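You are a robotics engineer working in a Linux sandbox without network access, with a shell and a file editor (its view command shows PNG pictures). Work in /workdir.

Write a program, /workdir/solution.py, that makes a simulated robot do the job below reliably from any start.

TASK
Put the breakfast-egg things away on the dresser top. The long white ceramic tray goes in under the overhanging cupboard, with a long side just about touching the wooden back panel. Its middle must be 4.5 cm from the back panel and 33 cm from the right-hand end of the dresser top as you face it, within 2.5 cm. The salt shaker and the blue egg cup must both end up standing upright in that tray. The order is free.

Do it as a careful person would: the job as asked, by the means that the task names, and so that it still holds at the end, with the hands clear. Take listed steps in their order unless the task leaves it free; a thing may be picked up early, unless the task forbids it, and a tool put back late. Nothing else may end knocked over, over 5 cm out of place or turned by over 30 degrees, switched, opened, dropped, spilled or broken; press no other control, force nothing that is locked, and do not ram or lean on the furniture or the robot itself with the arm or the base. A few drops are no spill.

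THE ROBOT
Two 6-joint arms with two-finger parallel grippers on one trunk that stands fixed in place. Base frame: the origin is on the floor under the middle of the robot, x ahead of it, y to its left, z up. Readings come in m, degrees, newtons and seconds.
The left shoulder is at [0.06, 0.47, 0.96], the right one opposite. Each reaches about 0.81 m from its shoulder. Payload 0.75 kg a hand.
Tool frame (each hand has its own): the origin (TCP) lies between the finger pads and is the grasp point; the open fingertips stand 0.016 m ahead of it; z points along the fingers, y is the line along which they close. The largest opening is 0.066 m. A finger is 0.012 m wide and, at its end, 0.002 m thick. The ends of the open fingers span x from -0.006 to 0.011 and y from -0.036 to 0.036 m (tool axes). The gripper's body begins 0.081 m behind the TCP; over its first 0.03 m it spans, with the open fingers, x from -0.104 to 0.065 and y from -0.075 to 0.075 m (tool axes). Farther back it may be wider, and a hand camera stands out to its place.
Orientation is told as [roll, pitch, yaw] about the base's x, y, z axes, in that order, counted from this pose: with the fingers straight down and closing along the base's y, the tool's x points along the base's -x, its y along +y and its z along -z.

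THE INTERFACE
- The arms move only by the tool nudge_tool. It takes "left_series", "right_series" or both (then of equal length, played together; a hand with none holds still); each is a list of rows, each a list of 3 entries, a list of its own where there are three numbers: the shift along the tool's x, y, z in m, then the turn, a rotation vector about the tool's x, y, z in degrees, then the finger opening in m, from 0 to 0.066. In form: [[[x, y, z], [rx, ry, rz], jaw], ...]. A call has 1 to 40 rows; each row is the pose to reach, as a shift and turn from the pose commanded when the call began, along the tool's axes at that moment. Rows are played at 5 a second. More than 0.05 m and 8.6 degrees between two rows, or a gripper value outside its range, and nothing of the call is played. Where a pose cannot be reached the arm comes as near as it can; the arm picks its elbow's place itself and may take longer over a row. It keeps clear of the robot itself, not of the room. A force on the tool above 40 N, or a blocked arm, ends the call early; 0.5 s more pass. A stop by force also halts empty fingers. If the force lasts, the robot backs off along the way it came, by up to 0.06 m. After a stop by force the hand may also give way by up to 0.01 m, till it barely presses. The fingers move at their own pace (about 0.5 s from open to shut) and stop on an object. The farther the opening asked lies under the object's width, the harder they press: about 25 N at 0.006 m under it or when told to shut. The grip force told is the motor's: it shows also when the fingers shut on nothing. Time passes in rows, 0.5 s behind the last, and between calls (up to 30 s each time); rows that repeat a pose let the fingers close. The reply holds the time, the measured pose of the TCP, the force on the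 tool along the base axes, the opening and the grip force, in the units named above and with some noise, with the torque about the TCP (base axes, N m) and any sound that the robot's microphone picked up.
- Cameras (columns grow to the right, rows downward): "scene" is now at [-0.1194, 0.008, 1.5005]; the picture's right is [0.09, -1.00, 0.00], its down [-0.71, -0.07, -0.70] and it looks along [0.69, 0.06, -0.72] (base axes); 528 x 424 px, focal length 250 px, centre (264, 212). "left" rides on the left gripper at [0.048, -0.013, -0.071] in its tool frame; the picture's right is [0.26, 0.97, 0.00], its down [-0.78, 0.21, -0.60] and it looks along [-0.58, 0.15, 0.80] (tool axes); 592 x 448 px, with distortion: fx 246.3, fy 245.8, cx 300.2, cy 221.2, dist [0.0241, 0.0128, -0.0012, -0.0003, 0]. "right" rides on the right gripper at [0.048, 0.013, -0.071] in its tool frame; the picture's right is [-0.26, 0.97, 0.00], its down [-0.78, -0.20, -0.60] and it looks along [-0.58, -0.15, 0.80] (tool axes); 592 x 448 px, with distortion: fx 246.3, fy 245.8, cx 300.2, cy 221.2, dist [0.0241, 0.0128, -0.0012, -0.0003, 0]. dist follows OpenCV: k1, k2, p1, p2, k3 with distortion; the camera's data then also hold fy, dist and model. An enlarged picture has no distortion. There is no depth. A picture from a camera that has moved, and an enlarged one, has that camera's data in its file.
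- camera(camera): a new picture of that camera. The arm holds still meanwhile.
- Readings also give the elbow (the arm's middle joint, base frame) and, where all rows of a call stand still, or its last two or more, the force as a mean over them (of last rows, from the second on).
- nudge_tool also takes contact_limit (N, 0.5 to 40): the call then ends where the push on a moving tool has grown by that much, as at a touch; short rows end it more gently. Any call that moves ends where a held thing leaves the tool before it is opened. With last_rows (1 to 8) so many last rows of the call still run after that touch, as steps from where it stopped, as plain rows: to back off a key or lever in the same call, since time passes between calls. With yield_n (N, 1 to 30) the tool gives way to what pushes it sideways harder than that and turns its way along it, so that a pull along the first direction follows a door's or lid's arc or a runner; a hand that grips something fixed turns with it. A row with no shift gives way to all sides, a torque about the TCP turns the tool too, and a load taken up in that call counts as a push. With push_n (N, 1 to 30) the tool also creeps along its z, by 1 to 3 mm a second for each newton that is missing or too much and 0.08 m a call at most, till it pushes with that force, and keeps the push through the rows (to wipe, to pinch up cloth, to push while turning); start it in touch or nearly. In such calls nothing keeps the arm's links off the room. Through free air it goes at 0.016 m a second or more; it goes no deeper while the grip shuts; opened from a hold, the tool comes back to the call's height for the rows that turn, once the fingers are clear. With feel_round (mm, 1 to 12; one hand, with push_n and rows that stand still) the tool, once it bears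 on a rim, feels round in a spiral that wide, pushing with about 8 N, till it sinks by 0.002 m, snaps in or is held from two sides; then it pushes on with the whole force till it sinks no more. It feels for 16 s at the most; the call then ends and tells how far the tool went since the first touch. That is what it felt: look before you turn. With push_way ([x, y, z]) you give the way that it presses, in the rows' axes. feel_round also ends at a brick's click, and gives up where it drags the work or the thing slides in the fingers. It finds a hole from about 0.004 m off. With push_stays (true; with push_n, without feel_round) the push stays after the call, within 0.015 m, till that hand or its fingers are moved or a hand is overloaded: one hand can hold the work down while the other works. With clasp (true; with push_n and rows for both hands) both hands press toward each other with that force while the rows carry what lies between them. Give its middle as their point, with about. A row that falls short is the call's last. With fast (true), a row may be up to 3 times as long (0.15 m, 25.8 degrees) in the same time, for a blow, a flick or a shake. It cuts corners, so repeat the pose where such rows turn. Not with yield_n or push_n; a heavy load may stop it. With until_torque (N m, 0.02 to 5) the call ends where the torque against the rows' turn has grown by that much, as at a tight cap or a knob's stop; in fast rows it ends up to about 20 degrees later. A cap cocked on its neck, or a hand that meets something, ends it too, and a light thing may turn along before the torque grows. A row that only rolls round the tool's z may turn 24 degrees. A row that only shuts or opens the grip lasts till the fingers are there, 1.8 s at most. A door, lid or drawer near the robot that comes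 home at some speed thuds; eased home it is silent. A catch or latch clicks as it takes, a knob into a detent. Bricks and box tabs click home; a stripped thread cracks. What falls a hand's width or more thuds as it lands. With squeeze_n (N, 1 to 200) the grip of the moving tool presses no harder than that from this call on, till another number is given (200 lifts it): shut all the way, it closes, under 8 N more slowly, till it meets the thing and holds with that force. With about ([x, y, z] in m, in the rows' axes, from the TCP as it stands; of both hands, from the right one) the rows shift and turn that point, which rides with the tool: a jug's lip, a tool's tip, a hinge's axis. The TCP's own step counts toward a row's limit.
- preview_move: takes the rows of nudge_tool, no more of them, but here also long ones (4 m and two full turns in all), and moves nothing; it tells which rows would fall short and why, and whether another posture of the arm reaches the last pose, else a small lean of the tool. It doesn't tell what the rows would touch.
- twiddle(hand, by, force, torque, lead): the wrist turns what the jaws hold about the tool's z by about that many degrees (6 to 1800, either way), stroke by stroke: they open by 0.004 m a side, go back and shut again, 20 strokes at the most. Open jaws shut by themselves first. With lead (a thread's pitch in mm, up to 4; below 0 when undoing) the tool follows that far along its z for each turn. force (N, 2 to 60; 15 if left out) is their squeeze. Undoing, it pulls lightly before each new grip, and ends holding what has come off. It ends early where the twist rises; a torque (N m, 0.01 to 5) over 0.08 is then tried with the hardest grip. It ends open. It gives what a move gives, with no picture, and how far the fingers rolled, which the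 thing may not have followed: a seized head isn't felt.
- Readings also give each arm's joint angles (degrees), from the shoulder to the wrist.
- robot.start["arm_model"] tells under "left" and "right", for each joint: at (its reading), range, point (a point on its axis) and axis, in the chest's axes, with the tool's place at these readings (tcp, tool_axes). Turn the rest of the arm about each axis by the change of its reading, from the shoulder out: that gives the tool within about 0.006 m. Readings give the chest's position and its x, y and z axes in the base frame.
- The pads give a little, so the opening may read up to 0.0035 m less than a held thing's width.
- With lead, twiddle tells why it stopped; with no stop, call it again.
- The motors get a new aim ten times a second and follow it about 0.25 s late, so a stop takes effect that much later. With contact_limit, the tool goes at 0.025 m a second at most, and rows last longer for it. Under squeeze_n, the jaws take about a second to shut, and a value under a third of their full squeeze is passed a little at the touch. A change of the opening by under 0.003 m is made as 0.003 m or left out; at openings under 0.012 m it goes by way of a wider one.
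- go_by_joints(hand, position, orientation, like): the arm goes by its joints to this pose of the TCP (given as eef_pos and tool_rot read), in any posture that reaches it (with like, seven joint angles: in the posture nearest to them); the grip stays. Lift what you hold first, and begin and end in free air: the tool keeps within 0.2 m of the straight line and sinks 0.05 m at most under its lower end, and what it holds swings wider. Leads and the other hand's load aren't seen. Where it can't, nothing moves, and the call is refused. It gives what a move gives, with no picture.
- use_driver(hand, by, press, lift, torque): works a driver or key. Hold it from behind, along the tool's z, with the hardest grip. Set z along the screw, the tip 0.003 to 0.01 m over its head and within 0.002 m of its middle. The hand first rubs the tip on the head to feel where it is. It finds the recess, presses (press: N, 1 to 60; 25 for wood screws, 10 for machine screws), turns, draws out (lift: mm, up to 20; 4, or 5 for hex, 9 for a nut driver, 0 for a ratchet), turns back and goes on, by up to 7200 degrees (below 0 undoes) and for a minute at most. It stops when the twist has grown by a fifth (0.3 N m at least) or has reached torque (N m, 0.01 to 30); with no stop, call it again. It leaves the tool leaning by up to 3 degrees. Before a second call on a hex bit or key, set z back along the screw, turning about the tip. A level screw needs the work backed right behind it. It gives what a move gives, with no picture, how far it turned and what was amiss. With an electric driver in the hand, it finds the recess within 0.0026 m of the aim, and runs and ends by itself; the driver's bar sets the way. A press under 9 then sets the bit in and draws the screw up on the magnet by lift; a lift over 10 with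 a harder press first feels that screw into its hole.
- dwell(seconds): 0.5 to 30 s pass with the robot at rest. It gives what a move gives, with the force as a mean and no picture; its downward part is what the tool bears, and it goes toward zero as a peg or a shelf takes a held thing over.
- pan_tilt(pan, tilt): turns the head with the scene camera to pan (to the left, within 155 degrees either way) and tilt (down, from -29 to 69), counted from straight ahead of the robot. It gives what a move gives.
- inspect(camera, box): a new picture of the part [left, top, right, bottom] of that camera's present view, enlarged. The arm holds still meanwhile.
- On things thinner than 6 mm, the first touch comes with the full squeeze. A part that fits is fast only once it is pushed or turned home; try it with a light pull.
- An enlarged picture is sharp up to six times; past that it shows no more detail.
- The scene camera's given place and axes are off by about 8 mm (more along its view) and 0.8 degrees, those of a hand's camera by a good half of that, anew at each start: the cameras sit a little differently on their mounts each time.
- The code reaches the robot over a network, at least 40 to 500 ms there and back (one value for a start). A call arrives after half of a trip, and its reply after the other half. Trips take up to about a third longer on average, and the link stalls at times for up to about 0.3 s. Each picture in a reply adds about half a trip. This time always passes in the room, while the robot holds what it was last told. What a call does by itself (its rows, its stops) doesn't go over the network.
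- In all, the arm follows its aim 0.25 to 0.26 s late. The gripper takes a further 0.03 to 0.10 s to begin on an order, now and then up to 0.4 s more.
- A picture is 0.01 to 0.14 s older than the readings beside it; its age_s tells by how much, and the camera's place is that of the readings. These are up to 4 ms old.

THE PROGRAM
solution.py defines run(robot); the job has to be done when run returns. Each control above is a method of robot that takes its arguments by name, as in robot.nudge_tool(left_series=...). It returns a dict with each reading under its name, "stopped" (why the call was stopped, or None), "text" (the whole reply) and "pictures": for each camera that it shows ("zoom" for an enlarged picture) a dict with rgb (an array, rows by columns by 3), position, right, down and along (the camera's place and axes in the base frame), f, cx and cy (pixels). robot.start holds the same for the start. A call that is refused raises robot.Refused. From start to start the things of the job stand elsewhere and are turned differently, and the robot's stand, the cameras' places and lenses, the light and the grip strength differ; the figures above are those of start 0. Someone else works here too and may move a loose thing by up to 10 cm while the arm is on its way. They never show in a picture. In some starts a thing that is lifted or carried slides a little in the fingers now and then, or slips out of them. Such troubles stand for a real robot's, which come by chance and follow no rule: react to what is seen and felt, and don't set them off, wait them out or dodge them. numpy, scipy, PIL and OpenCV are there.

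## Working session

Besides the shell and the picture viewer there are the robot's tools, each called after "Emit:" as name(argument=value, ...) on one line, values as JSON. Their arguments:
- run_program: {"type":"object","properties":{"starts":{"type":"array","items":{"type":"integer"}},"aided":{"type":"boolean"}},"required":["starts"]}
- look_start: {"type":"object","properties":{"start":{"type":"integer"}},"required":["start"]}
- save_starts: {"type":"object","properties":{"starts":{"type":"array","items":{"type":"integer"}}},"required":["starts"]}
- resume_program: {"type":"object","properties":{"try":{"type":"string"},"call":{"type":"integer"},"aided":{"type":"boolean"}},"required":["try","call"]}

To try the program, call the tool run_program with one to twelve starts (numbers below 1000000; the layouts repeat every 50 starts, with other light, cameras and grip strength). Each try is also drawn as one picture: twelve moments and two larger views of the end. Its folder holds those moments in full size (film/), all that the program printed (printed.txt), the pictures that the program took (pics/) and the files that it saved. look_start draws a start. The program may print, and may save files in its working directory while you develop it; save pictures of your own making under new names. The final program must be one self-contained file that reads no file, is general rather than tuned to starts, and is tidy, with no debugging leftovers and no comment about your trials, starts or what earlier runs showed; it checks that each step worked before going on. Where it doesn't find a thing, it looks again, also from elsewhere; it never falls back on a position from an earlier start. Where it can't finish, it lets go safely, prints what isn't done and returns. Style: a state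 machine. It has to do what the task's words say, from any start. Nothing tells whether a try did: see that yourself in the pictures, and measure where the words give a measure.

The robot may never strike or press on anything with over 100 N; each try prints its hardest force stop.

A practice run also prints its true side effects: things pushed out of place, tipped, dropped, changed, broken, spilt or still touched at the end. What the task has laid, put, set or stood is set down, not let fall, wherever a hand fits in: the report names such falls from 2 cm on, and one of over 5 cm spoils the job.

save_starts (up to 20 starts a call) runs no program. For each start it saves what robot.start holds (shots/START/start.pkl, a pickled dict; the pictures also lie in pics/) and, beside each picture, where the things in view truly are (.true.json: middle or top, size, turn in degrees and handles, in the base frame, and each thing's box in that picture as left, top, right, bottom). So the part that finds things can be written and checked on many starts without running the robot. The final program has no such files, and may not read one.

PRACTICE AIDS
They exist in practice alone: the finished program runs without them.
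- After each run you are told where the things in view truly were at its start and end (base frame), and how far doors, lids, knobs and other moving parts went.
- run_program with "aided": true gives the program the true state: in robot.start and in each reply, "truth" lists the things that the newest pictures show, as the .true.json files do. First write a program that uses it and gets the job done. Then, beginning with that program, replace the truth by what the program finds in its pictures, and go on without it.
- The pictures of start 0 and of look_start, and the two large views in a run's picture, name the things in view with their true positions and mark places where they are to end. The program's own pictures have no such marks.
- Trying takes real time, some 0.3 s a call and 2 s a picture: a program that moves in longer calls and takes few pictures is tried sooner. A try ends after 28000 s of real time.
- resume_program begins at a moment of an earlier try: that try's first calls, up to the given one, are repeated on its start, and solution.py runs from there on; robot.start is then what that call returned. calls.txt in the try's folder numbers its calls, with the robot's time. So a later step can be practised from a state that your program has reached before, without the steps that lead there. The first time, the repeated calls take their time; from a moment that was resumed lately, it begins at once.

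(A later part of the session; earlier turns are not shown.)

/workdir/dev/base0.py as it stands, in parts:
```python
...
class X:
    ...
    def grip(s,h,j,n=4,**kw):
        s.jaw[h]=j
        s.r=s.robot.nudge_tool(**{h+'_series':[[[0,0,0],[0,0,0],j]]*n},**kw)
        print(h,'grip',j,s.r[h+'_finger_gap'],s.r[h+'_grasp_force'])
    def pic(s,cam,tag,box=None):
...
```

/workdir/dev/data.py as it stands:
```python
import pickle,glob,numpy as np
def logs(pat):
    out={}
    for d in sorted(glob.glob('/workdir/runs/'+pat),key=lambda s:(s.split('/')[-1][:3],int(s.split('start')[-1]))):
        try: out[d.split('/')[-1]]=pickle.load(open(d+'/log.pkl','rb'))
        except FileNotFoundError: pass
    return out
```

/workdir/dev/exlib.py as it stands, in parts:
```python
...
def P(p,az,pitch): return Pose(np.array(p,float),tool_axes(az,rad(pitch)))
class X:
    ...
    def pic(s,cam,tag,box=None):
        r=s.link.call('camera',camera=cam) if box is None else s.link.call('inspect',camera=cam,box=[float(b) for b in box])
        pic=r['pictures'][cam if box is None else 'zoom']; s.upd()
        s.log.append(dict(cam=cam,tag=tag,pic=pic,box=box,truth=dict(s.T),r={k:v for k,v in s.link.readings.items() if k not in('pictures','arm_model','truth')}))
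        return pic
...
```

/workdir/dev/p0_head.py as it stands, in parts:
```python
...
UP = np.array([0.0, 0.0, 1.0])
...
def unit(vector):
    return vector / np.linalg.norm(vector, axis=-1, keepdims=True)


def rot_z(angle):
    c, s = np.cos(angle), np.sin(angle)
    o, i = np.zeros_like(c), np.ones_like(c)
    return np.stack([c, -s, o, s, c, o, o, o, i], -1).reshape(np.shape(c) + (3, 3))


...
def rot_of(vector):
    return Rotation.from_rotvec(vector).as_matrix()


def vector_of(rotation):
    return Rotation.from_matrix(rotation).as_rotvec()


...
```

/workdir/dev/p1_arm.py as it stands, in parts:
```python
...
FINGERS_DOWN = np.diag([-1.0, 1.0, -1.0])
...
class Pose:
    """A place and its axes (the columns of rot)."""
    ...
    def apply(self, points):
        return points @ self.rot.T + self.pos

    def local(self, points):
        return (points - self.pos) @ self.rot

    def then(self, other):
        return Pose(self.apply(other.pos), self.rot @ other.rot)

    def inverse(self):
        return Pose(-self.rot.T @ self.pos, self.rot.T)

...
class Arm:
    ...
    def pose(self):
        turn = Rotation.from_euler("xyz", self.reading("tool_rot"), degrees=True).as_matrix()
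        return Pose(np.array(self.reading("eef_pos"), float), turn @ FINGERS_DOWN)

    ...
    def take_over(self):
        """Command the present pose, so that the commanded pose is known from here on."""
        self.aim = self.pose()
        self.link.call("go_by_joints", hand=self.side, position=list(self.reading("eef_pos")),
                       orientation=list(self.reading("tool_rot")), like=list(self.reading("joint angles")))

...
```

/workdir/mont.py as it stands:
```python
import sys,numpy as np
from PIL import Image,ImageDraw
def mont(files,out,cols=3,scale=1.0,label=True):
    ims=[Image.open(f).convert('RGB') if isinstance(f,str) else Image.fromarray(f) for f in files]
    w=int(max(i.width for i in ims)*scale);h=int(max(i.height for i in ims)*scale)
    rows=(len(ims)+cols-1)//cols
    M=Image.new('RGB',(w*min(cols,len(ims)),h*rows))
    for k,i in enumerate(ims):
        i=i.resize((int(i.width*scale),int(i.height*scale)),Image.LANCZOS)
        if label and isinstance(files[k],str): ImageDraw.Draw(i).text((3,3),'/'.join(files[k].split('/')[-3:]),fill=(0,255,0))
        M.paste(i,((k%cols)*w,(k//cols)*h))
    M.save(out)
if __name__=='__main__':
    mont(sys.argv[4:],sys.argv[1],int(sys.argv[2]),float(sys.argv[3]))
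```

View /workdir/m.png

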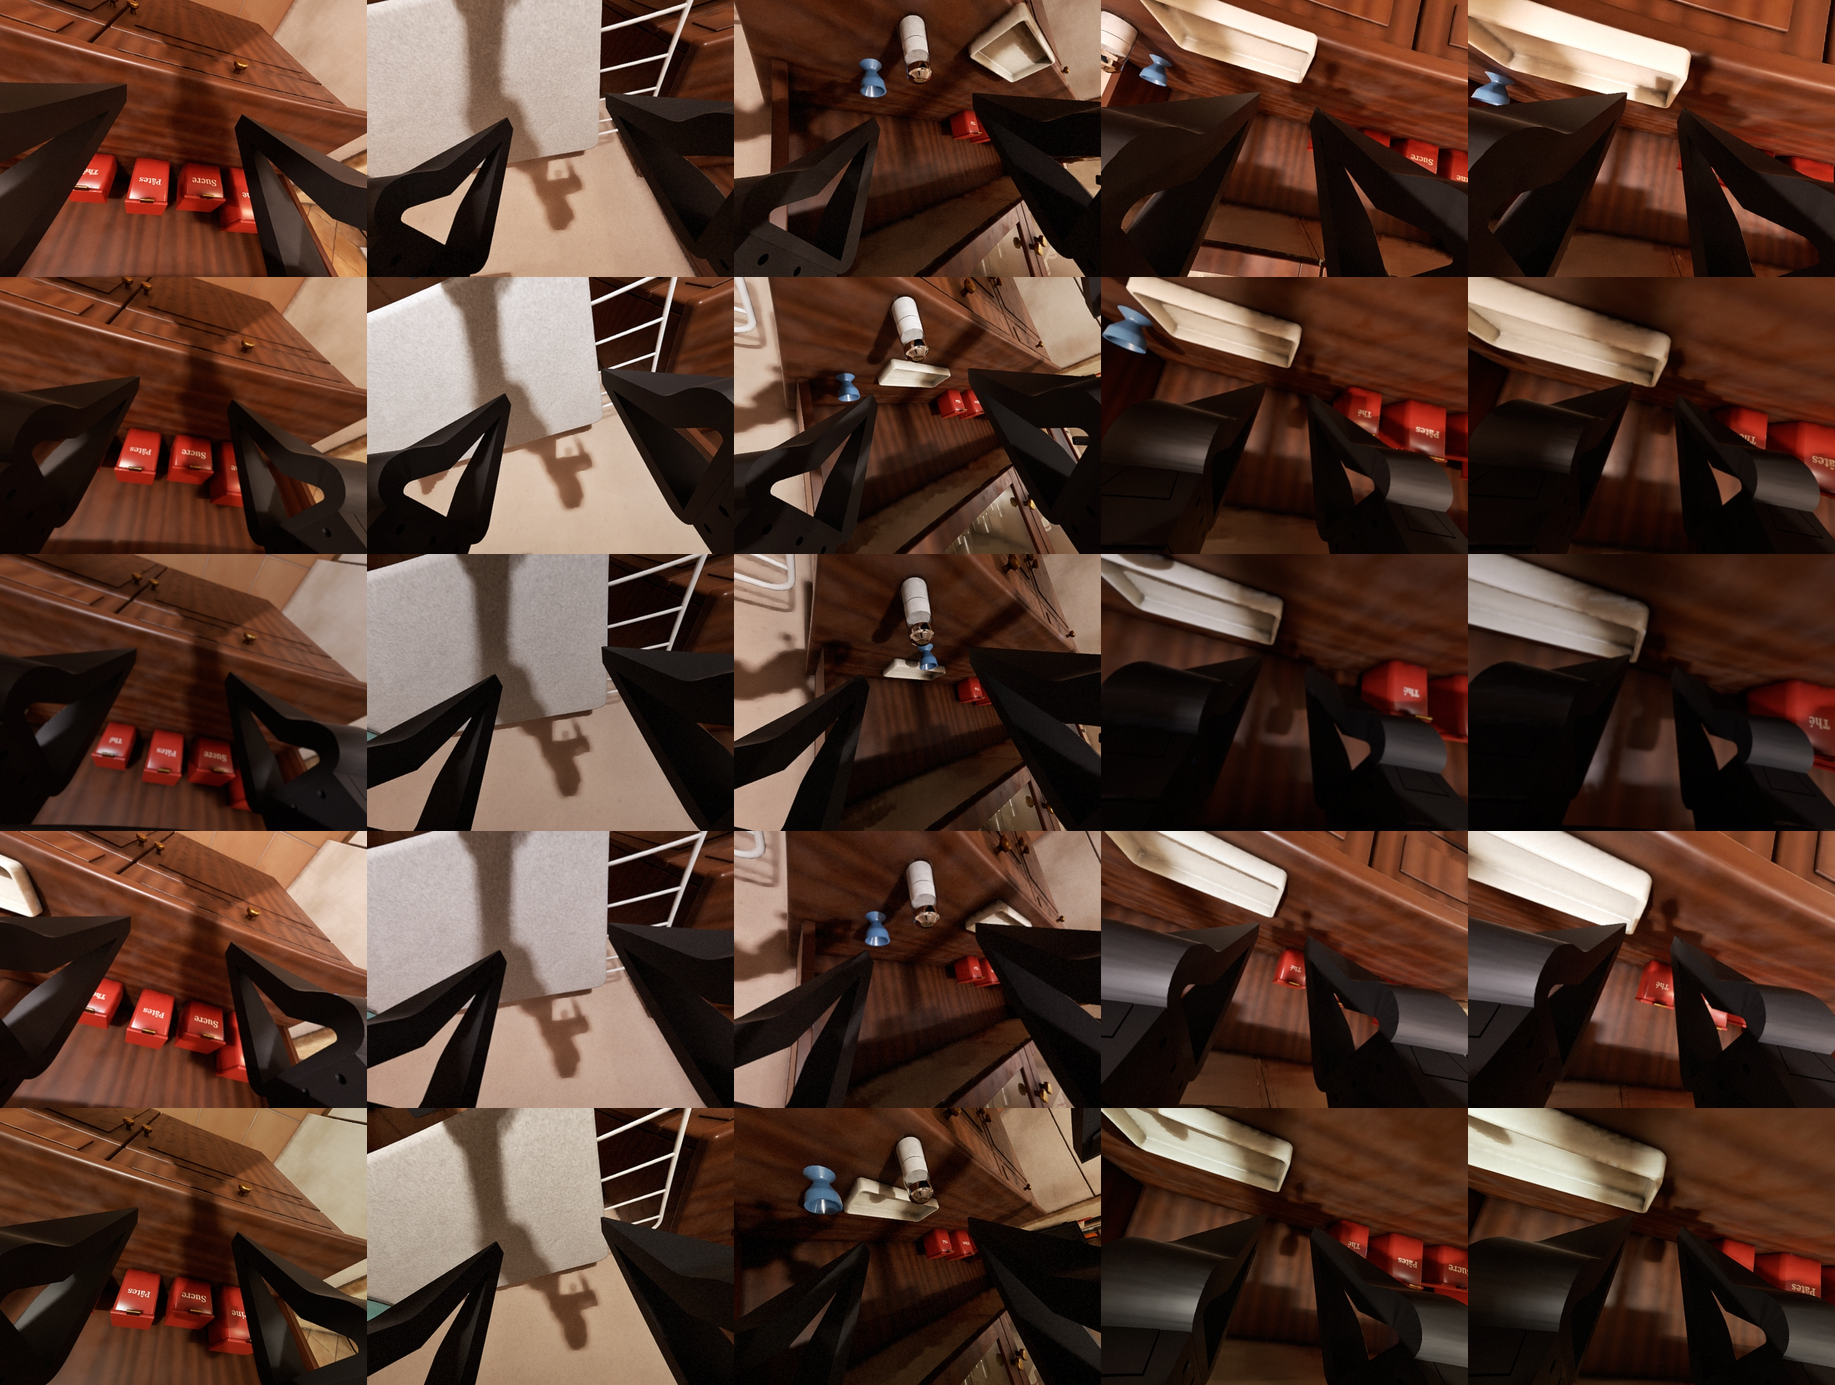

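```bash
cd /workdir && cat > dev/p2_vision.py <<'E'


# ---------------------------------------------------------------------------------------------
# Pictures: a thing is found by laying the edges of its shape over the edges in a picture
# ---------------------------------------------------------------------------------------------

@dataclass
class Edge:
    """A line on a thing. Seen along it, the layer is higher on the left, or just differs."""

    line: np.ndarray
    layer: str = "pale"
    either_way: bool = False


def resampled(line, step):
    """Evenly spaced points of a line, and its direction at each."""
    run = np.r_[0, np.cumsum(np.linalg.norm(np.diff(line, axis=0), axis=1))]
    marks = np.linspace(0, run[-1], max(2, int(run[-1] / step) + 1))
    points = np.column_stack([np.interp(marks, run, values) for values in line.T])
    return (points[1:] + points[:-1]) / 2, np.diff(points, axis=0)


class View:
    """A picture with its camera. Hidden pixels count neither for nor against a thing."""

    def __init__(self, picture):
        self.pose = Pose(np.array(picture["position"], float),
                         np.column_stack([picture[axis] for axis in ("right", "down", "along")]))
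        self.focal = np.array([picture["f"], picture.get("fy", picture["f"])])
        self.centre = np.array([picture["cx"], picture["cy"]]) - 0.5
        rgb = np.ascontiguousarray(picture["rgb"])
        if picture.get("dist") is not None:
            matrix = np.vstack([np.column_stack([np.diag(self.focal), self.centre]), UP])
            maps = cv2.initUndistortRectifyMap(matrix, np.array(picture["dist"], float), None, matrix,
                                               rgb.shape[1::-1], cv2.CV_32FC1)
            rgb = cv2.remap(rgb, *maps, cv2.INTER_LINEAR, borderMode=cv2.BORDER_REPLICATE)
        red, green, blue = np.log(rgb.astype(np.float32) + 15).transpose(2, 0, 1)
        self.layers = {"pale": green, "blue": 0.7 * (blue - red), "dark": -red, "red": red - green}
        self.hidden = np.zeros(red.shape, np.uint8)
        self.blurred = {}

    def pixels(self, points):
        return self._through_lens(self.pose.local(points))

    def _through_lens(self, points):
        return points[..., :2] / np.maximum(points[..., 2:], 1e-3) * self.focal + self.centre

    def hide(self, points, margin=0):
        """Hide the convex body with these corners, and a margin of pixels round it."""
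        hull = cv2.convexHull(np.clip(self.pixels(points), -2e4, 2e4).astype(np.int32))
        cv2.fillConvexPoly(self.hidden, hull, 1)
        cv2.polylines(self.hidden, [hull], True, 1, 2 * margin + 1)
        self.blurred.clear()

    def values(self, layer, blur, pixels):
        if (layer, blur) not in self.blurred:
            smooth = cv2.GaussianBlur(self.layers[layer], (0, 0), blur)
            self.blurred[layer, blur] = np.where(self.hidden, np.float32("nan"), smooth)
        return cv2.remap(self.blurred[layer, blur], pixels.astype(np.float32), None, cv2.INTER_LINEAR,
                         borderValue=np.nan)

    def scorer(self, shape, pose, reach, count=120):
        """A function that tells, for many poses near this one, how well each bit of edge shows.

        The picture is compared reach pixels to either side of the edge.
        """
        eye = pose.local(self.pose.pos)
        edges = shape(eye)
        step = sum(np.linalg.norm(np.diff(edge.line, axis=0), axis=1).sum() for edge in edges) / count
        sides = []
        for edge in edges:
            points, along = resampled(edge.line, step)
            rays = points - eye
            left = unit(np.cross(along, rays)) * np.linalg.norm(rays, axis=1)[:, None] * reach / self.focal[0]
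            sides.append(np.vstack([points + left, points - left]))

        def score(places, rots):
            turns = (self.pose.rot.T @ rots).transpose(0, 2, 1)
            contrasts = []
            for edge, points in zip(edges, sides):
                pixels = self._through_lens(points @ turns + self.pose.local(places)[:, None])
                contrast = np.subtract(*np.split(self.values(edge.layer, 0.5 * reach, pixels), 2, axis=1))
                contrasts.append(np.abs(contrast) - 0.1 if edge.either_way else contrast)
            contrast = np.hstack(contrasts)
            return contrast / (np.abs(contrast) + 0.3)

        return score

    def pixel_size(self, place):
        return np.linalg.norm(place - self.pose.pos) / self.focal[0]


@dataclass
class Sighting:
    pose: Pose
    quality: float  # how well the visible edges match, up to 1
    shown: float  # the share of the edges that is in view


def mean_score(scores):
    return np.where(np.isnan(scores), 0.15, scores).mean(axis=1)


def fit(view, shape, guess, shift, turn, reach=None):
    """The best pose near a guess, given the spreads of its place and of its turn (base axes).

    A cloud of trial poses is drawn together round its best members, on ever sharper pictures.
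    """
    random = np.random.default_rng(0)
    spread = np.r_[np.broadcast_to(shift, 3), np.radians(np.broadcast_to(turn, 3))]
    reach = reach or np.clip(0.4 * np.max(shift) / view.pixel_size(guess.pos), 2, 8)
    mean, covariance, best = np.zeros(6), np.eye(6), guess
    for stage, stage_reach in enumerate(np.geomspace(reach, 1.5, 4).round(1)):
        score = view.scorer(shape, best, stage_reach)
        for repeat in range(4):
            count = 1500 if stage == repeat == 0 else 250
            trials = mean + random.standard_normal((count, 6)) @ np.linalg.cholesky(covariance).T
            places = guess.pos + trials[:, :3] * spread[:3]
            rots = rot_of(trials[:, 3:] * spread[3:]) @ guess.rot
            merit = mean_score(score(places, rots)) - 0.004 * (trials**2).sum(axis=1)
            elite = trials[np.argsort(-merit)[:25]]
            mean = elite.mean(axis=0)
            covariance = 1.2 * np.cov(elite.T) + 0.1 * covariance + 1e-6 * np.eye(6)
        best = Pose(guess.pos + mean[:3] * spread[:3], rot_of(mean[3:] * spread[3:]) @ guess.rot)
    scores = view.scorer(shape, best, 2.0)(best.pos[None], best.rot[None])[0]
    seen = scores[~np.isnan(scores)]
    return Sighting(best, seen.mean() if len(seen) else 0.0, len(seen) / len(scores))


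def scan(view, shape, places, rots, step):
    """The best few of these places and turns for a shape, well apart from each other."""
    tiles = np.unique(np.floor((places - places.min(axis=0)) / (25 * step)), axis=0, return_inverse=True)[1].ravel()
    merits = np.empty((len(places), len(rots)))
    for tile, (index, rot) in itertools.product(range(tiles.max() + 1), enumerate(rots)):
        here = places[tiles == tile]
        reach = max(2, round(0.6 * step / view.pixel_size(here.mean(axis=0))))
        score = view.scorer(shape, Pose(here.mean(axis=0), rot), reach, 60)
        merits[tiles == tile, index] = mean_score(score(here, rot[None]))
    merit, poses = merits.max(axis=1), []
    while len(poses) < 3 and merit.max() > 0:
        best = merit.argmax()
        poses.append(Pose(places[best], rots[merits[best].argmax()]))
        merit[np.linalg.norm(places - places[best], axis=1) < 0.025] = 0
    return poses
E
cat > dev/p3_shapes.py <<'E'


# ---------------------------------------------------------------------------------------------
# Shapes: each gives the edges that show from an eye, in the thing's own frame
# ---------------------------------------------------------------------------------------------

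TOP = 0.89
TRAY_HALF = np.array([0.0425, 0.1])
TRAY_HEIGHT, TRAY_FLOOR, TRAY_WALL = 0.025, 0.005, 0.0045
SALT_PROFILE = np.array([[0.0185, 0.004], [0.0185, 0.030], [0.017, 0.05]])
CAP_PROFILE = np.array([[0.017, 0.069], [0.017, 0.079], [0.015, 0.083], [0.009, 0.087], [0.0, 0.088]])
CUP_PROFILE = np.array([[0.02, 0.0], [0.02, 0.002], [0.008, 0.012], [0.008, 0.016], [0.016, 0.028],
                        [0.022, 0.040], [0.023, 0.052]])


def lathe_outline(profile, eye):
    """The outline of a round body whose profile lists radius and height."""
    radius, height = profile.T
    away = np.hypot(eye[0], eye[1])
    corners = np.arctan2(np.r_[height, height] - eye[2], away + np.r_[radius, -radius])
    angle = corners.min() + np.ptp(corners) * (1 - np.cos(np.linspace(0, np.pi, 50))) / 2
    length = np.hypot(away, eye[2] - height.mean()) + np.linspace(-0.045, 0.045, 400)
    x, z = away - np.outer(np.cos(angle), length), eye[2] + np.outer(np.sin(angle), length)
    square = np.interp(z, height, radius, 0, 0) ** 2 - x**2
    widest = np.arange(len(angle)), np.argmax(square / length**2, axis=1)
    half = np.column_stack([x[widest], np.sqrt(np.abs(square[widest])), z[widest]])[square[widest] > 0]
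    return np.vstack([half, half[::-1] * [1, -1, 1], half[:1]]) @ rot_z(np.arctan2(eye[1], eye[0])).T


def cup_shape(eye):
    return [Edge(lathe_outline(CUP_PROFILE, eye), "blue")]


def shaker_shape(eye):
    return [Edge(lathe_outline(SALT_PROFILE, eye)), Edge(lathe_outline(CAP_PROFILE, eye), either_way=True)]


def tray_ring(inset, height, corner=0.012):
    angle = np.concatenate([np.linspace(0, np.pi / 2, 5) + quarter * np.pi / 2 for quarter in range(4)])
    outward = np.column_stack([np.cos(angle), np.sin(angle)])
    signs = np.repeat([[1, 1], [-1, 1], [-1, -1], [1, -1]], 5, axis=0)
    ring = signs * (TRAY_HALF - corner) + outward * (corner - inset)
    return np.column_stack([ring, np.full(len(ring), height)]), outward


def tray_shape(eye):
    rim, outward = tray_ring(0.001, TRAY_HEIGHT - 0.0005)
    foot = tray_ring(0.002, 0.001)[0]
    facing = ((eye - rim)[:, :2] * outward).sum(axis=1) > 0
    outline = np.where(facing[:, None], foot, rim)
    return [Edge(np.vstack([outline, outline[:1]]))]
E
cat > dev/lib.py <<'E'
import os
for _f in ('p0_head','p1_arm','p2_vision','p3_shapes'):
    exec(compile(open('/workdir/dev/%s.py'%_f).read(),_f,'exec'))
import sys; sys.path[:0]=['/workdir/dev','/workdir']
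from data import logs
from mont import mont
NAMES={'salt':'salt shaker','cup':'egg cup','tray':'boiled potato dish'}
def true_pose(e,n):
    t=e['truth'][NAMES[n]]; c=np.array(t['centre']); return Pose(c-UP*t['size'][2]/2, rot_z(np.radians(t['yaw'])) if n=='tray' else np.eye(3))
def tool_pose(e,side=None):
    side=side or e['cam']; r=e['r']
    return Pose(np.array(r[side+'_eef_pos'],float),Rotation.from_euler('xyz',r[side+'_tool_rot'],degrees=True).as_matrix()@FINGERS_DOWN)
def undist(pic):
    rgb=np.ascontiguousarray(pic['rgb'])
    if pic.get('dist') is None: return rgb.copy()
    K=np.array([[pic['f'],0,pic['cx']-.5],[0,pic['fy'],pic['cy']-.5],[0,0,1]]); return cv2.undistort(rgb,K,np.array(pic['dist'],float))
def draw(im,view,shape,pose,col=(0,255,0),s=1):
    for ed in shape(pose.local(view.pose.pos)):
        p,_=resampled(ed.line,0.002); 
        for u,v in view.pixels(pose.apply(p)):
            if abs(u)<5000 and abs(v)<5000: cv2.circle(im,(int(round((u+.5)*s-.5)),int(round((v+.5)*s-.5))),0 if s==1 else 1,col,-1)
    return im
def crop(pic,view,shape,pose,half,size=300,mid=None):
    im=undist(pic); c=view.pixels(pose.apply(np.array(mid if mid is not None else [0,0,0.03])))
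    w=half/view.pixel_size(pose.pos); s=size/2/w
    M=np.array([[s,0,size/2-s*c[0]],[0,s,size/2-s*c[1]]]); out=cv2.warpAffine(im,M,(size,size),flags=cv2.INTER_CUBIC)
    out=(255*(out/255.)**0.75).astype(np.uint8)
    for ed in shape(pose.local(view.pose.pos)):
        p,_=resampled(ed.line,half/18)
        for u,v in view.pixels(pose.apply(p))*s+M[:,2]:
            if abs(u)<5000 and abs(v)<5000: cv2.circle(out,(int(round(u)),int(round(v))),1,(0,255,0),-1)
    return out
E
cat > t.py <<'E'
exec(open('dev/lib.py').read())
import time
D=logs('008*'); ims=[]
for k in list(D)[:3]:
    for e in D[k]:
        t=e['tag'].lstrip('z')
        if t in('salt','cup','tray') and (e['cam']=='scene' or [x for x in D[k] if x['tag']==t][-1] is e):
            v=View(e['pic']); sh={'salt':shaker_shape,'cup':cup_shape,'tray':tray_shape}[t]; p=true_pose(e,t)
            t0=time.time()
            s=fit(v,sh,p,[0.012,0.012,0.001] if e['cam']=='scene' else [0.01,0.01,0.006],[0.5,0.5,3] if e['cam']=='scene' else 3)
            print(k,e['tag'],e['cam'],((s.pose.pos-p.pos)*1000).round(1),np.degrees(vector_of(s.pose.rot@p.rot.T)).round(1),'q %.2f shown %.2f t %.2f'%(s.quality,s.shown,time.time()-t0))
            ims.append(crop(e['pic'],v,sh,s.pose,0.12 if t=='tray' else 0.055,mid=[0,0,{'salt':.044,'cup':.026,'tray':.012}[t]]))
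mont(ims,'m.png',6,1)
E
python3 t.py
```

```text
008_start0 ztray scene [ 7.7 -8.1  0.6] [ 0.  -0.   0.1] q 0.81 shown 1.00 t 0.07
008_start0 zsalt scene [ 9.4 -7.4 -1.4] [-0.4 -0.5  0.6] q 0.46 shown 1.00 t 0.06
008_start0 zcup scene [ 6.5 -7.6  0.3] [-0.   0.3  0.7] q 0.50 shown 1.00 t 0.06
008_start0 salt right [  5.3   5.1 -14.3] [-0.2  1.7 -1.5] q 0.72 shown 1.00 t 0.05
008_start0 cup right [-1.4  0.4 -7.1] [-0.8  3.4  0.2] q 0.64 shown 1.00 t 0.06
008_start0 tray left [ 4.9 24.4 -5.4] [0.9 0.5 2.8] q 0.75 shown 0.82 t 0.05
008_start1 ztray scene [-12.9  -5.1   0.2] [ 0.1 -0.  -0.5] q 0.82 shown 1.00 t 0.06
008_start1 zsalt scene [-13.1  -4.2  -2.1] [-0.  -0.6 -1.6] q 0.40 shown 1.00 t 0.06
008_start1 zcup scene [-18.1  -6.    0.1] [ 0.   0.3 -1. ] q 0.53 shown 1.00 t 0.05
008_start1 salt left [ 3.8 -9.6  2.1] [-0.9  2.8 -0.2] q 0.58 shown 1.00 t 0.05
008_start1 cup right [ 1.  -6.1 -8. ] [ 1.8  3.5 -0.5] q 0.64 shown 1.00 t 0.06
008_start1 tray left [-4.9 -0.4  6.8] [-1.4  0.9  0.1] q 0.77 shown 1.00 t 0.05
008_start2 ztray scene [ 2.9 -9.7  0.6] [ 0.  -0.  -0.2] q 0.79 shown 1.00 t 0.05
008_start2 zsalt scene [ 2.3 -8.2 -1.1] [-0.4 -0.1 -2.1] q 0.43 shown 1.00 t 0.06
008_start2 zcup scene [ 1.9 -9.5  0.4] [ 0.1  0.  -0.6] q 0.56 shown 1.00 t 0.05
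008_start2 salt right [  8.6   1.6 -12.4] [-2.7 -1.3 -1. ] q 0.74 shown 1.00 t 0.06
008_start2 cup right [ 0.9 -1.9 -7.2] [-4.9  0.8  0.1] q 0.66 shown 1.00 t 0.06
008_start2 tray left [19.4 12.2 -0.6] [0.6 0.5 1.5] q 0.77 shown 0.83 t 0.05
```

View /workdir/m.png

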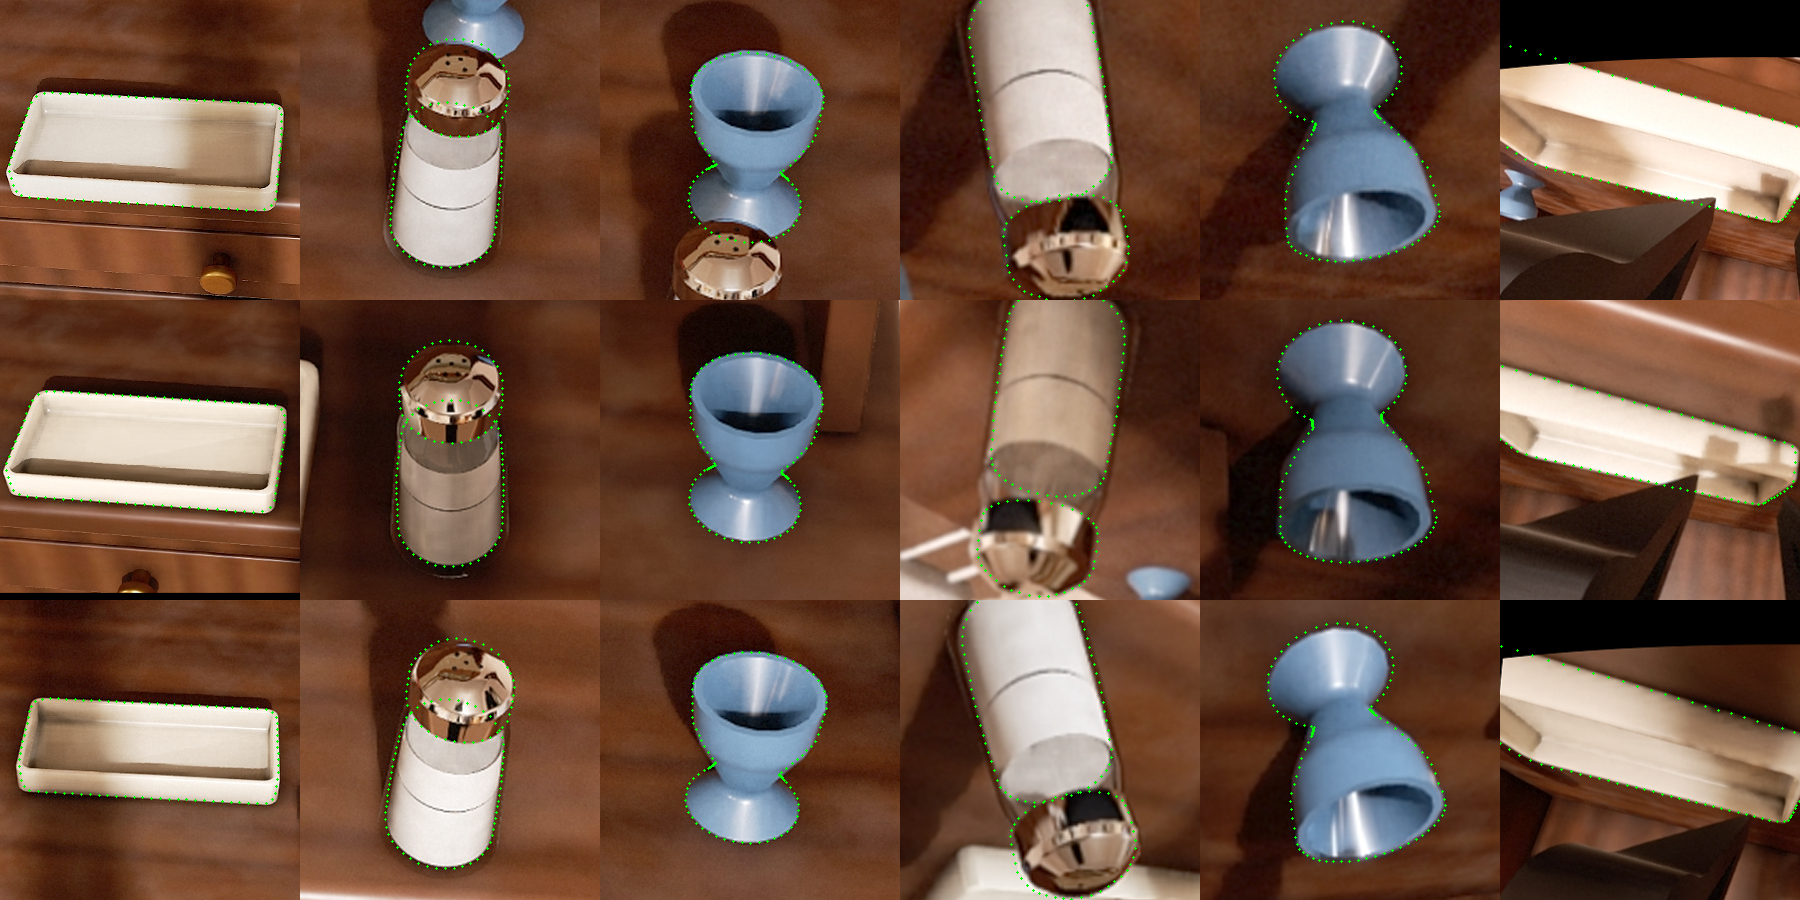

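```bash
cd /workdir && cat > dev/calshape.py <<'E'
exec(open('/workdir/dev/lib.py').read())
from scipy.optimize import least_squares
from scipy.sparse import lil_matrix
def edge_pixels(v,edges,pose,win=4,thr=0.25):
    out=[]
    for ed in edges:
        p,al=resampled(ed.line,0.002); w=pose.apply(p); uv=v.pixels(w); t=v.pixels(w+al@pose.rot.T*0.2)-uv
        keep=np.linalg.norm(np.cross(unit(al@pose.rot.T),unit(w-v.pose.pos)),axis=1)>0.35
        t=unit(t); n=np.column_stack([t[:,1],-t[:,0]])
        s=np.arange(-win,win+.01,.25); P=uv[:,None]+s[None,:,None]*n[:,None]
        g=v.values(ed.layer,0.7,P+n[:,None]*1.0)-v.values(ed.layer,0.7,P-n[:,None]*1.0)
        g=np.nan_to_num(np.abs(g) if ed.either_way else g); j=g.argmax(1); ok=(g.max(1)>thr)&(j>0)&(j<len(s)-1)&keep
        out.append(P[np.arange(len(j)),j][ok])
    return out
def sdist(pts,poly):
    a=poly[:-1]; d=np.diff(poly,axis=0); L=(d**2).sum(1)+1e-9
    r=pts[:,None]-a; t=np.clip((r*d).sum(2)/L,0,1); e=r-t[...,None]*d; D=np.linalg.norm(e,axis=2); j=D.argmin(1); i=np.arange(len(pts))
    return D[i,j]*np.sign(e[i,j,0]*d[j,1]-e[i,j,1]*d[j,0])
def joint(items,make,x0,sig,rounds=3):
    # items: dict(v,pose,shift,turn)
    x=np.array(x0,float); n=len(x)
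    for it in items: it['d']=np.zeros(6); it['p0']=it['pose']
    def pose_of(it,d): return Pose(it['p0'].pos+d[:3]*it['shift'],rot_of(d[3:]*np.radians(it['turn']))@it['p0'].rot)
    for rd in range(rounds):
        for it in items:
            p=pose_of(it,it['d']); it['pts']=edge_pixels(it['v'],make(x)(p.local(it['v'].pose.pos)),p,win=it.get('win',4) if rd==0 else 3)
        sizes=[sum(len(q) for q in it['pts'])+6 for it in items]
        S=lil_matrix((sum(sizes)+n,n+6*len(items)),dtype=int); S[:,:n]=1; o=0
        for k,m in enumerate(sizes): S[o:o+m,n+6*k:n+6*k+6]=1; o+=m
        def res(z):
            sh=make(np.array(x0)+z[:n]*sig); R=[]
            for k,it in enumerate(items):
                d=z[n+6*k:n+6*k+6]; p=pose_of(it,d)
                for ed,q in zip(sh(p.local(it['v'].pose.pos)),it['pts']):
                    if len(q): R.append(sdist(q,it['v'].pixels(p.apply(ed.line))))
                R.append(d*0.7)
            return np.concatenate(R+[z[:n]])
        z0=np.r_[(x-x0)/sig,np.concatenate([it['d'] for it in items])]
        from scipy.optimize._numdiff import approx_derivative,group_columns
        G=group_columns(S)
        z=z0
        for k in range(6):
            r=res(z); J=approx_derivative(res,z,method='2-point',abs_step=0.04,sparsity=(S,G)).toarray(); w=1/(1+(r/1.0)**2)
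            z=z-np.linalg.solve(J.T@(w[:,None]*J)+1e-2*np.eye(len(z)),J.T@(w*r))
        x=np.array(x0)+z[:n]*sig
        for k,it in enumerate(items): it['d']=z[n+6*k:n+6*k+6]; it['pose']=pose_of(it,it['d'])
        print('round',rd,'median res',np.median(np.abs(res(z))).round(3),(x*1000).round(1))
    return x
def collect(t,sh):
    items=[]
    for k,L in logs('008*').items():
        for e in L:
            if e['tag'].lstrip('z')!=t: continue
            v=View(e['pic']); p=true_pose(e,t); sc=e['cam']=='scene'
            shift=np.array([0.012,0.012,0.004] if sc else [0.01,0.01,0.008]); turn=np.array([0.6,0.6,0.6] if sc else [3,3,3.])
            s=fit(v,sh,p,shift*[1,1,0.2] if sc else shift,turn)
            if s.quality>0.35: items.append(dict(v=v,pose=s.pose,shift=shift*([1,1,0.05] if sc else 1),turn=turn,e=e,k=k,win=6 if sc else 4))
    print(t,len(items)); return items
E
cat > t.py <<'E'
exec(open('dev/calshape.py').read())
it=collect('cup',cup_shape)
def mk(x):
    prof=np.array([[x[0],0],[x[0],x[1]],[x[2],x[3]],[x[4],x[5]],[x[6],x[7]],[x[8],x[9]],[x[10],0.052]])
    return lambda eye:[Edge(lathe_outline(prof,eye),'blue')]
x=joint(it,mk,np.array([20,2,8,12,8,16,16,28,22,40,23])/1000,0.002)
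ims=[crop(i['e']['pic'],i['v'],mk(x),i['pose'],0.04,mid=[0,0,.026]) for i in it[:6]]
it=collect('salt',shaker_shape)
def mk2(x):
    prof=np.array([[x[0],x[1]],[x[2],0.03],[x[3],x[4]]]); cap=np.array([[x[5],x[6]],[x[5],x[7]],[x[8],0.084],[x[9],0.087],[0,0.088]])
    return lambda eye:[Edge(lathe_outline(prof,eye)),Edge(lathe_outline(cap,eye),either_way=True)]
x=joint(it,mk2,np.array([18.5,4,18,17,50,17,69,79,13,8])/1000,0.002)
ims+=[crop(i['e']['pic'],i['v'],mk2(x),i['pose'],0.065,mid=[0,0,.04]) for i in it[:6]]
mont(ims,'m.png',6,1)
E
time python3 t.py
```

```text
cup 36
round 0 median res 0.305 [20.1 -0.   8.  12.2 10.4 16.3 20.4 33.9 20.8 35.5 23.2]
round 1 median res 0.291 [20.2 -0.1  8.5 12.  10.3 15.8 20.5 34.1 20.9 36.2 23.2]
round 2 median res 0.288 [20.2 -0.1  8.6 11.7  9.4 14.  20.6 34.1 21.2 38.4 23.1]
salt 35
round 0 median res 0.485 [18.2  4.7 17.5 17.  50.3 16.5 69.1 79.9 11.8  6.3]
round 1 median res 0.387 [18.2  5.  17.4 16.9 50.5 16.4 69.  79.9 11.5  4.8]
round 2 median res 0.369 [18.2  5.1 17.4 16.9 50.9 16.4 68.9 79.8 11.6  4.3]
real	0m31.363s
user	0m34.184s
sys	0m1.169s
```

View /workdir/m.png

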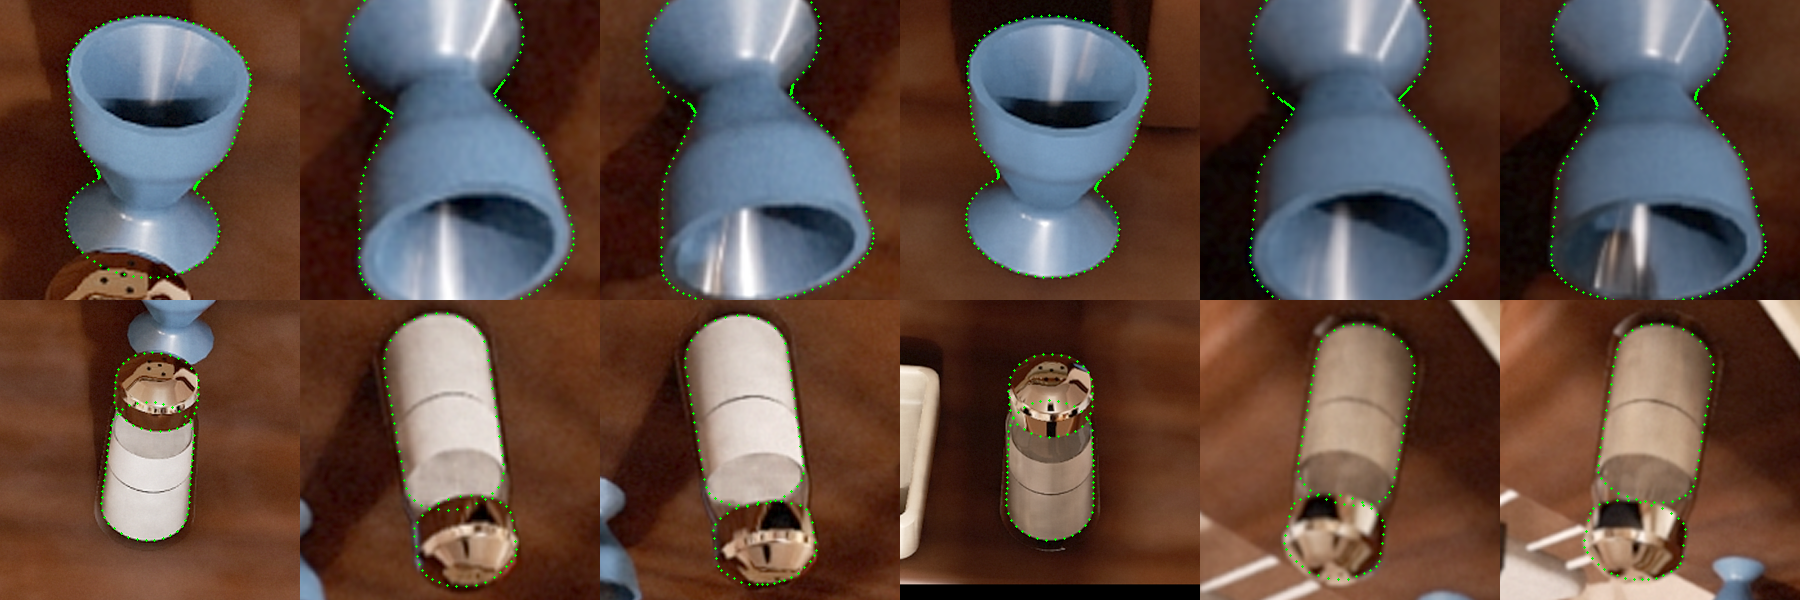

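```bash
cd /workdir && cat > t.py <<'E'
exec(open('dev/calshape.py').read())
from scipy.optimize._numdiff import approx_derivative,group_columns
def mk(x,gap):
    line=np.array([[x[0],x[7],-0.025],[x[1],0,x[6]],[x[2],x[3],x[6]],[x[4],x[5],-0.008]])+[0,gap/2,0]
    return lambda eye:[Edge(line,'dark'),Edge((line*[1,-1,1])[::-1],'dark')]
x0=np.array([-14,-3.5,7.5,2,13,11,16,0])/1000; sig=np.array([4,4,4,2,4,4,1,1])/1000
G=[]
for k,L in logs('008*').items():
    for h in ('left','right'):
        es=[e for e in L if e['tag']=='finger' and e['cam']==h]; g=dict(k=k,h=h,pics=[])
        for e in es:
            v=View(e['pic']); v.pose=tool_pose(e).inverse().then(v.pose); g['pics'].append((v,e['r'][h+'_finger_gap'],e))
        G.append(g)
I=Pose(np.zeros(3),np.eye(3)); x=x0.copy(); sc=np.r_[[0.004]*3,np.radians([0.4]*3)]
po=lambda d:Pose(d[:3]*sc[:3],rot_of(d[3:]*sc[3:]))
for rd in range(4):
    for g in G:
        if rd<2:
            s=fit(g['pics'][0][0],mk(x,g['pics'][0][1]),I,0.005,0.05); g['d']=np.r_[s.pose.pos/0.004,0,0,0]; g['q']=s.quality
        g['pts']=[edge_pixels(v,mk(x,gap)(0),po(g['d']),win=[8,5,3,3][rd]) for v,gap,e in g['pics']]
    n=len(x); sizes=[sum(len(q) for p in g['pts'] for q in p)+6 for g in G]
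    S=lil_matrix((sum(sizes)+n,n+6*len(G)),dtype=int); S[:,:n]=1; o=0
    for k,m in enumerate(sizes): S[o:o+m,n+6*k:n+6*k+6]=1; o+=m
    def res(z):
        R=[]
        for k,g in enumerate(G):
            d=z[n+6*k:n+6*k+6]; p=po(d)
            for (v,gap,e),pts in zip(g['pics'],g['pts']):
                for ed,q in zip(mk(x0+z[:n]*sig,gap)(0),pts):
                    if len(q): R.append(sdist(q,v.pixels(p.apply(ed.line))))
            R.append(d*0.7)
        return np.concatenate(R+[z[:n]*0.7])
    z=np.r_[(x-x0)/sig,np.concatenate([g['d'] for g in G])]; gr=group_columns(S)
    for k in range(8):
        r=res(z); J=approx_derivative(res,z,method='2-point',abs_step=0.01,sparsity=(S,gr)).toarray(); w=1/(1+(r/1.5)**2)
        z=z-np.linalg.solve(J.T@(w[:,None]*J)+1e-2*np.eye(len(z)),J.T@(w*r))
    x=x0+z[:n]*sig
    for k,g in enumerate(G): g['d']=z[n+6*k:n+6*k+6]
    print(rd,np.median(np.abs(res(z))).round(2),(x*1000).round(1))
d=np.array([g['d']*np.r_[[4]*3,[.4]*3] for g in G]); print(d.round(1)[:8]); print(d.mean(0).round(1),d.std(0).round(1)); print([round(g['q'],2) for g in G])
ims=[]
for g in G[:6]:
    for v,gap,e in g['pics']: ims.append(draw((255*(undist(e['pic'])/255.)**.6).astype(np.uint8),v,mk(x,gap),po(g['d']))[100:360,100:500])
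mont(ims,'m.png',4,1)
E
time python3 t.py
```

```text
0 1.24 [-11.1  -7.3   3.1   4.3  11.7   8.5  21.5  -2.8]
1 1.1 [-15.6 -13.1  -2.1   4.4   5.8   8.   23.   -3.7]
2 0.7 [-15.7 -14.2  -2.3   4.4   5.8   7.3  24.3  -3.5]
3 0.66 [-15.4 -14.2  -2.9   5.2   6.1   6.5  24.8  -3.6]
[[  0.6   1.1 -11.4   0.4   0.   -0.7]
 [ 10.1 -12.3  -3.1  -0.2  -0.3  -0. ]
 [ -0.4  -0.8   0.1  -0.    0.    0. ]
 [ -3.4  -3.   -1.7   0.1   0.4  -0. ]
 [ 22.8  -4.2  -0.8  -0.1  -0.   -0. ]
 [  1.9  11.3  -1.4   0.4   0.1  -0.3]
 [ -4.6   0.4  -9.8   1.3   0.2   0.4]
 [ -3.1  -1.  -10.5   0.4  -0.1  -0.1]]
[-1.4  0.3 -6.1 -0.1  0.  -0.6] [11.1  5.3  7.9  0.8  0.3  1.5]
[np.float32(0.28), np.float32(0.11), np.float32(0.18), np.float32(0.14), np.float32(0.21), np.float32(0.05), np.float32(0.23), np.float32(0.13), np.float32(0.37), np.float32(0.13), np.float32(0.39), np.float32(0.14), np.float32(0.31), np.float32(0.13), np.float32(0.24), np.float32(0.13), np.float32(0.12), np.float32(0.12), np.float32(0.13), np.float32(0.13), np.float32(0.45), np.float32(0.09), np.float32(0.34), np.float32(0.11)]
real	0m5.987s
user	0m7.568s
sys	0m0.542s
```

View /workdir/m.png

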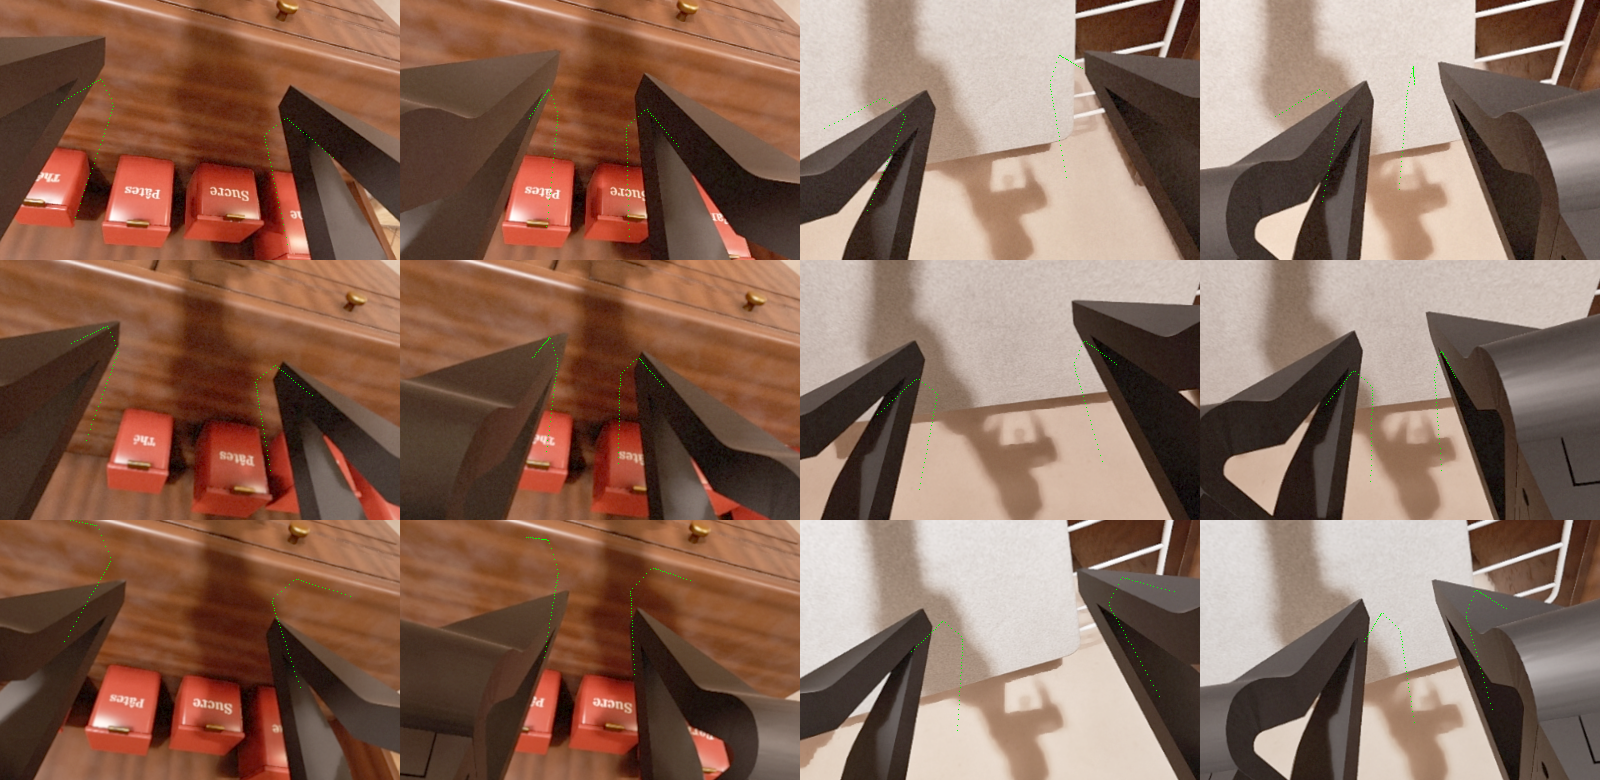

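```bash
cd /workdir && sed -i "s/return lambda eye:\[Edge(line,'dark'),Edge((line\*\[1,-1,1\])\[::-1\],'dark')\]/return lambda eye:[Edge(line[::-1],'dark'),Edge((line*[1,-1,1]),'dark')]/; s/round(g\['q'\],2)/round(float(g['q']),2)/" t.py && python3 t.py
```

```text
0 0.36 [-17.3  -1.3   8.1   0.3  13.   16.5  20.4   4.4]
1 0.31 [-18.   -1.1   8.4   0.2  13.7  16.5  21.1   4.7]
2 0.26 [-18.1  -1.3   8.5   0.3  13.7  16.   21.1   4.7]
3 0.26 [-18.5  -1.7   8.2   0.4  13.4  15.7  21.1   4.7]
[[  6.6  -2.  -12.    0.2  -0.5   0.6]
 [ -2.5   2.5   1.7   0.1  -0.2   0.3]
 [ -2.7   1.5  -6.4   0.3  -0.   -0.1]
 [  3.3  -1.5   4.2  -0.5  -0.2  -0.1]
 [ -6.6   0.9   2.5   0.2   0.6   0.3]
 [ -1.5  -0.5   4.1   0.2   0.4  -0.5]
 [  7.9  -1.7 -17.1   0.   -0.6   0.3]
 [  5.5   1.8 -10.9  -0.4  -0.    0.1]]
[ 0.7 -0.7 -4.8 -0.  -0.1 -0. ] [4.4 2.8 5.8 0.3 0.4 0.3]
[0.68, 0.65, 0.69, 0.79, 0.5, 0.68, 0.68, 0.54, 0.65, 0.69, 0.66, 0.6, 0.69, 0.6, 0.65, 0.75, 0.62, 0.8, 0.64, 0.61, 0.67, 0.62, 0.69, 0.76]
```

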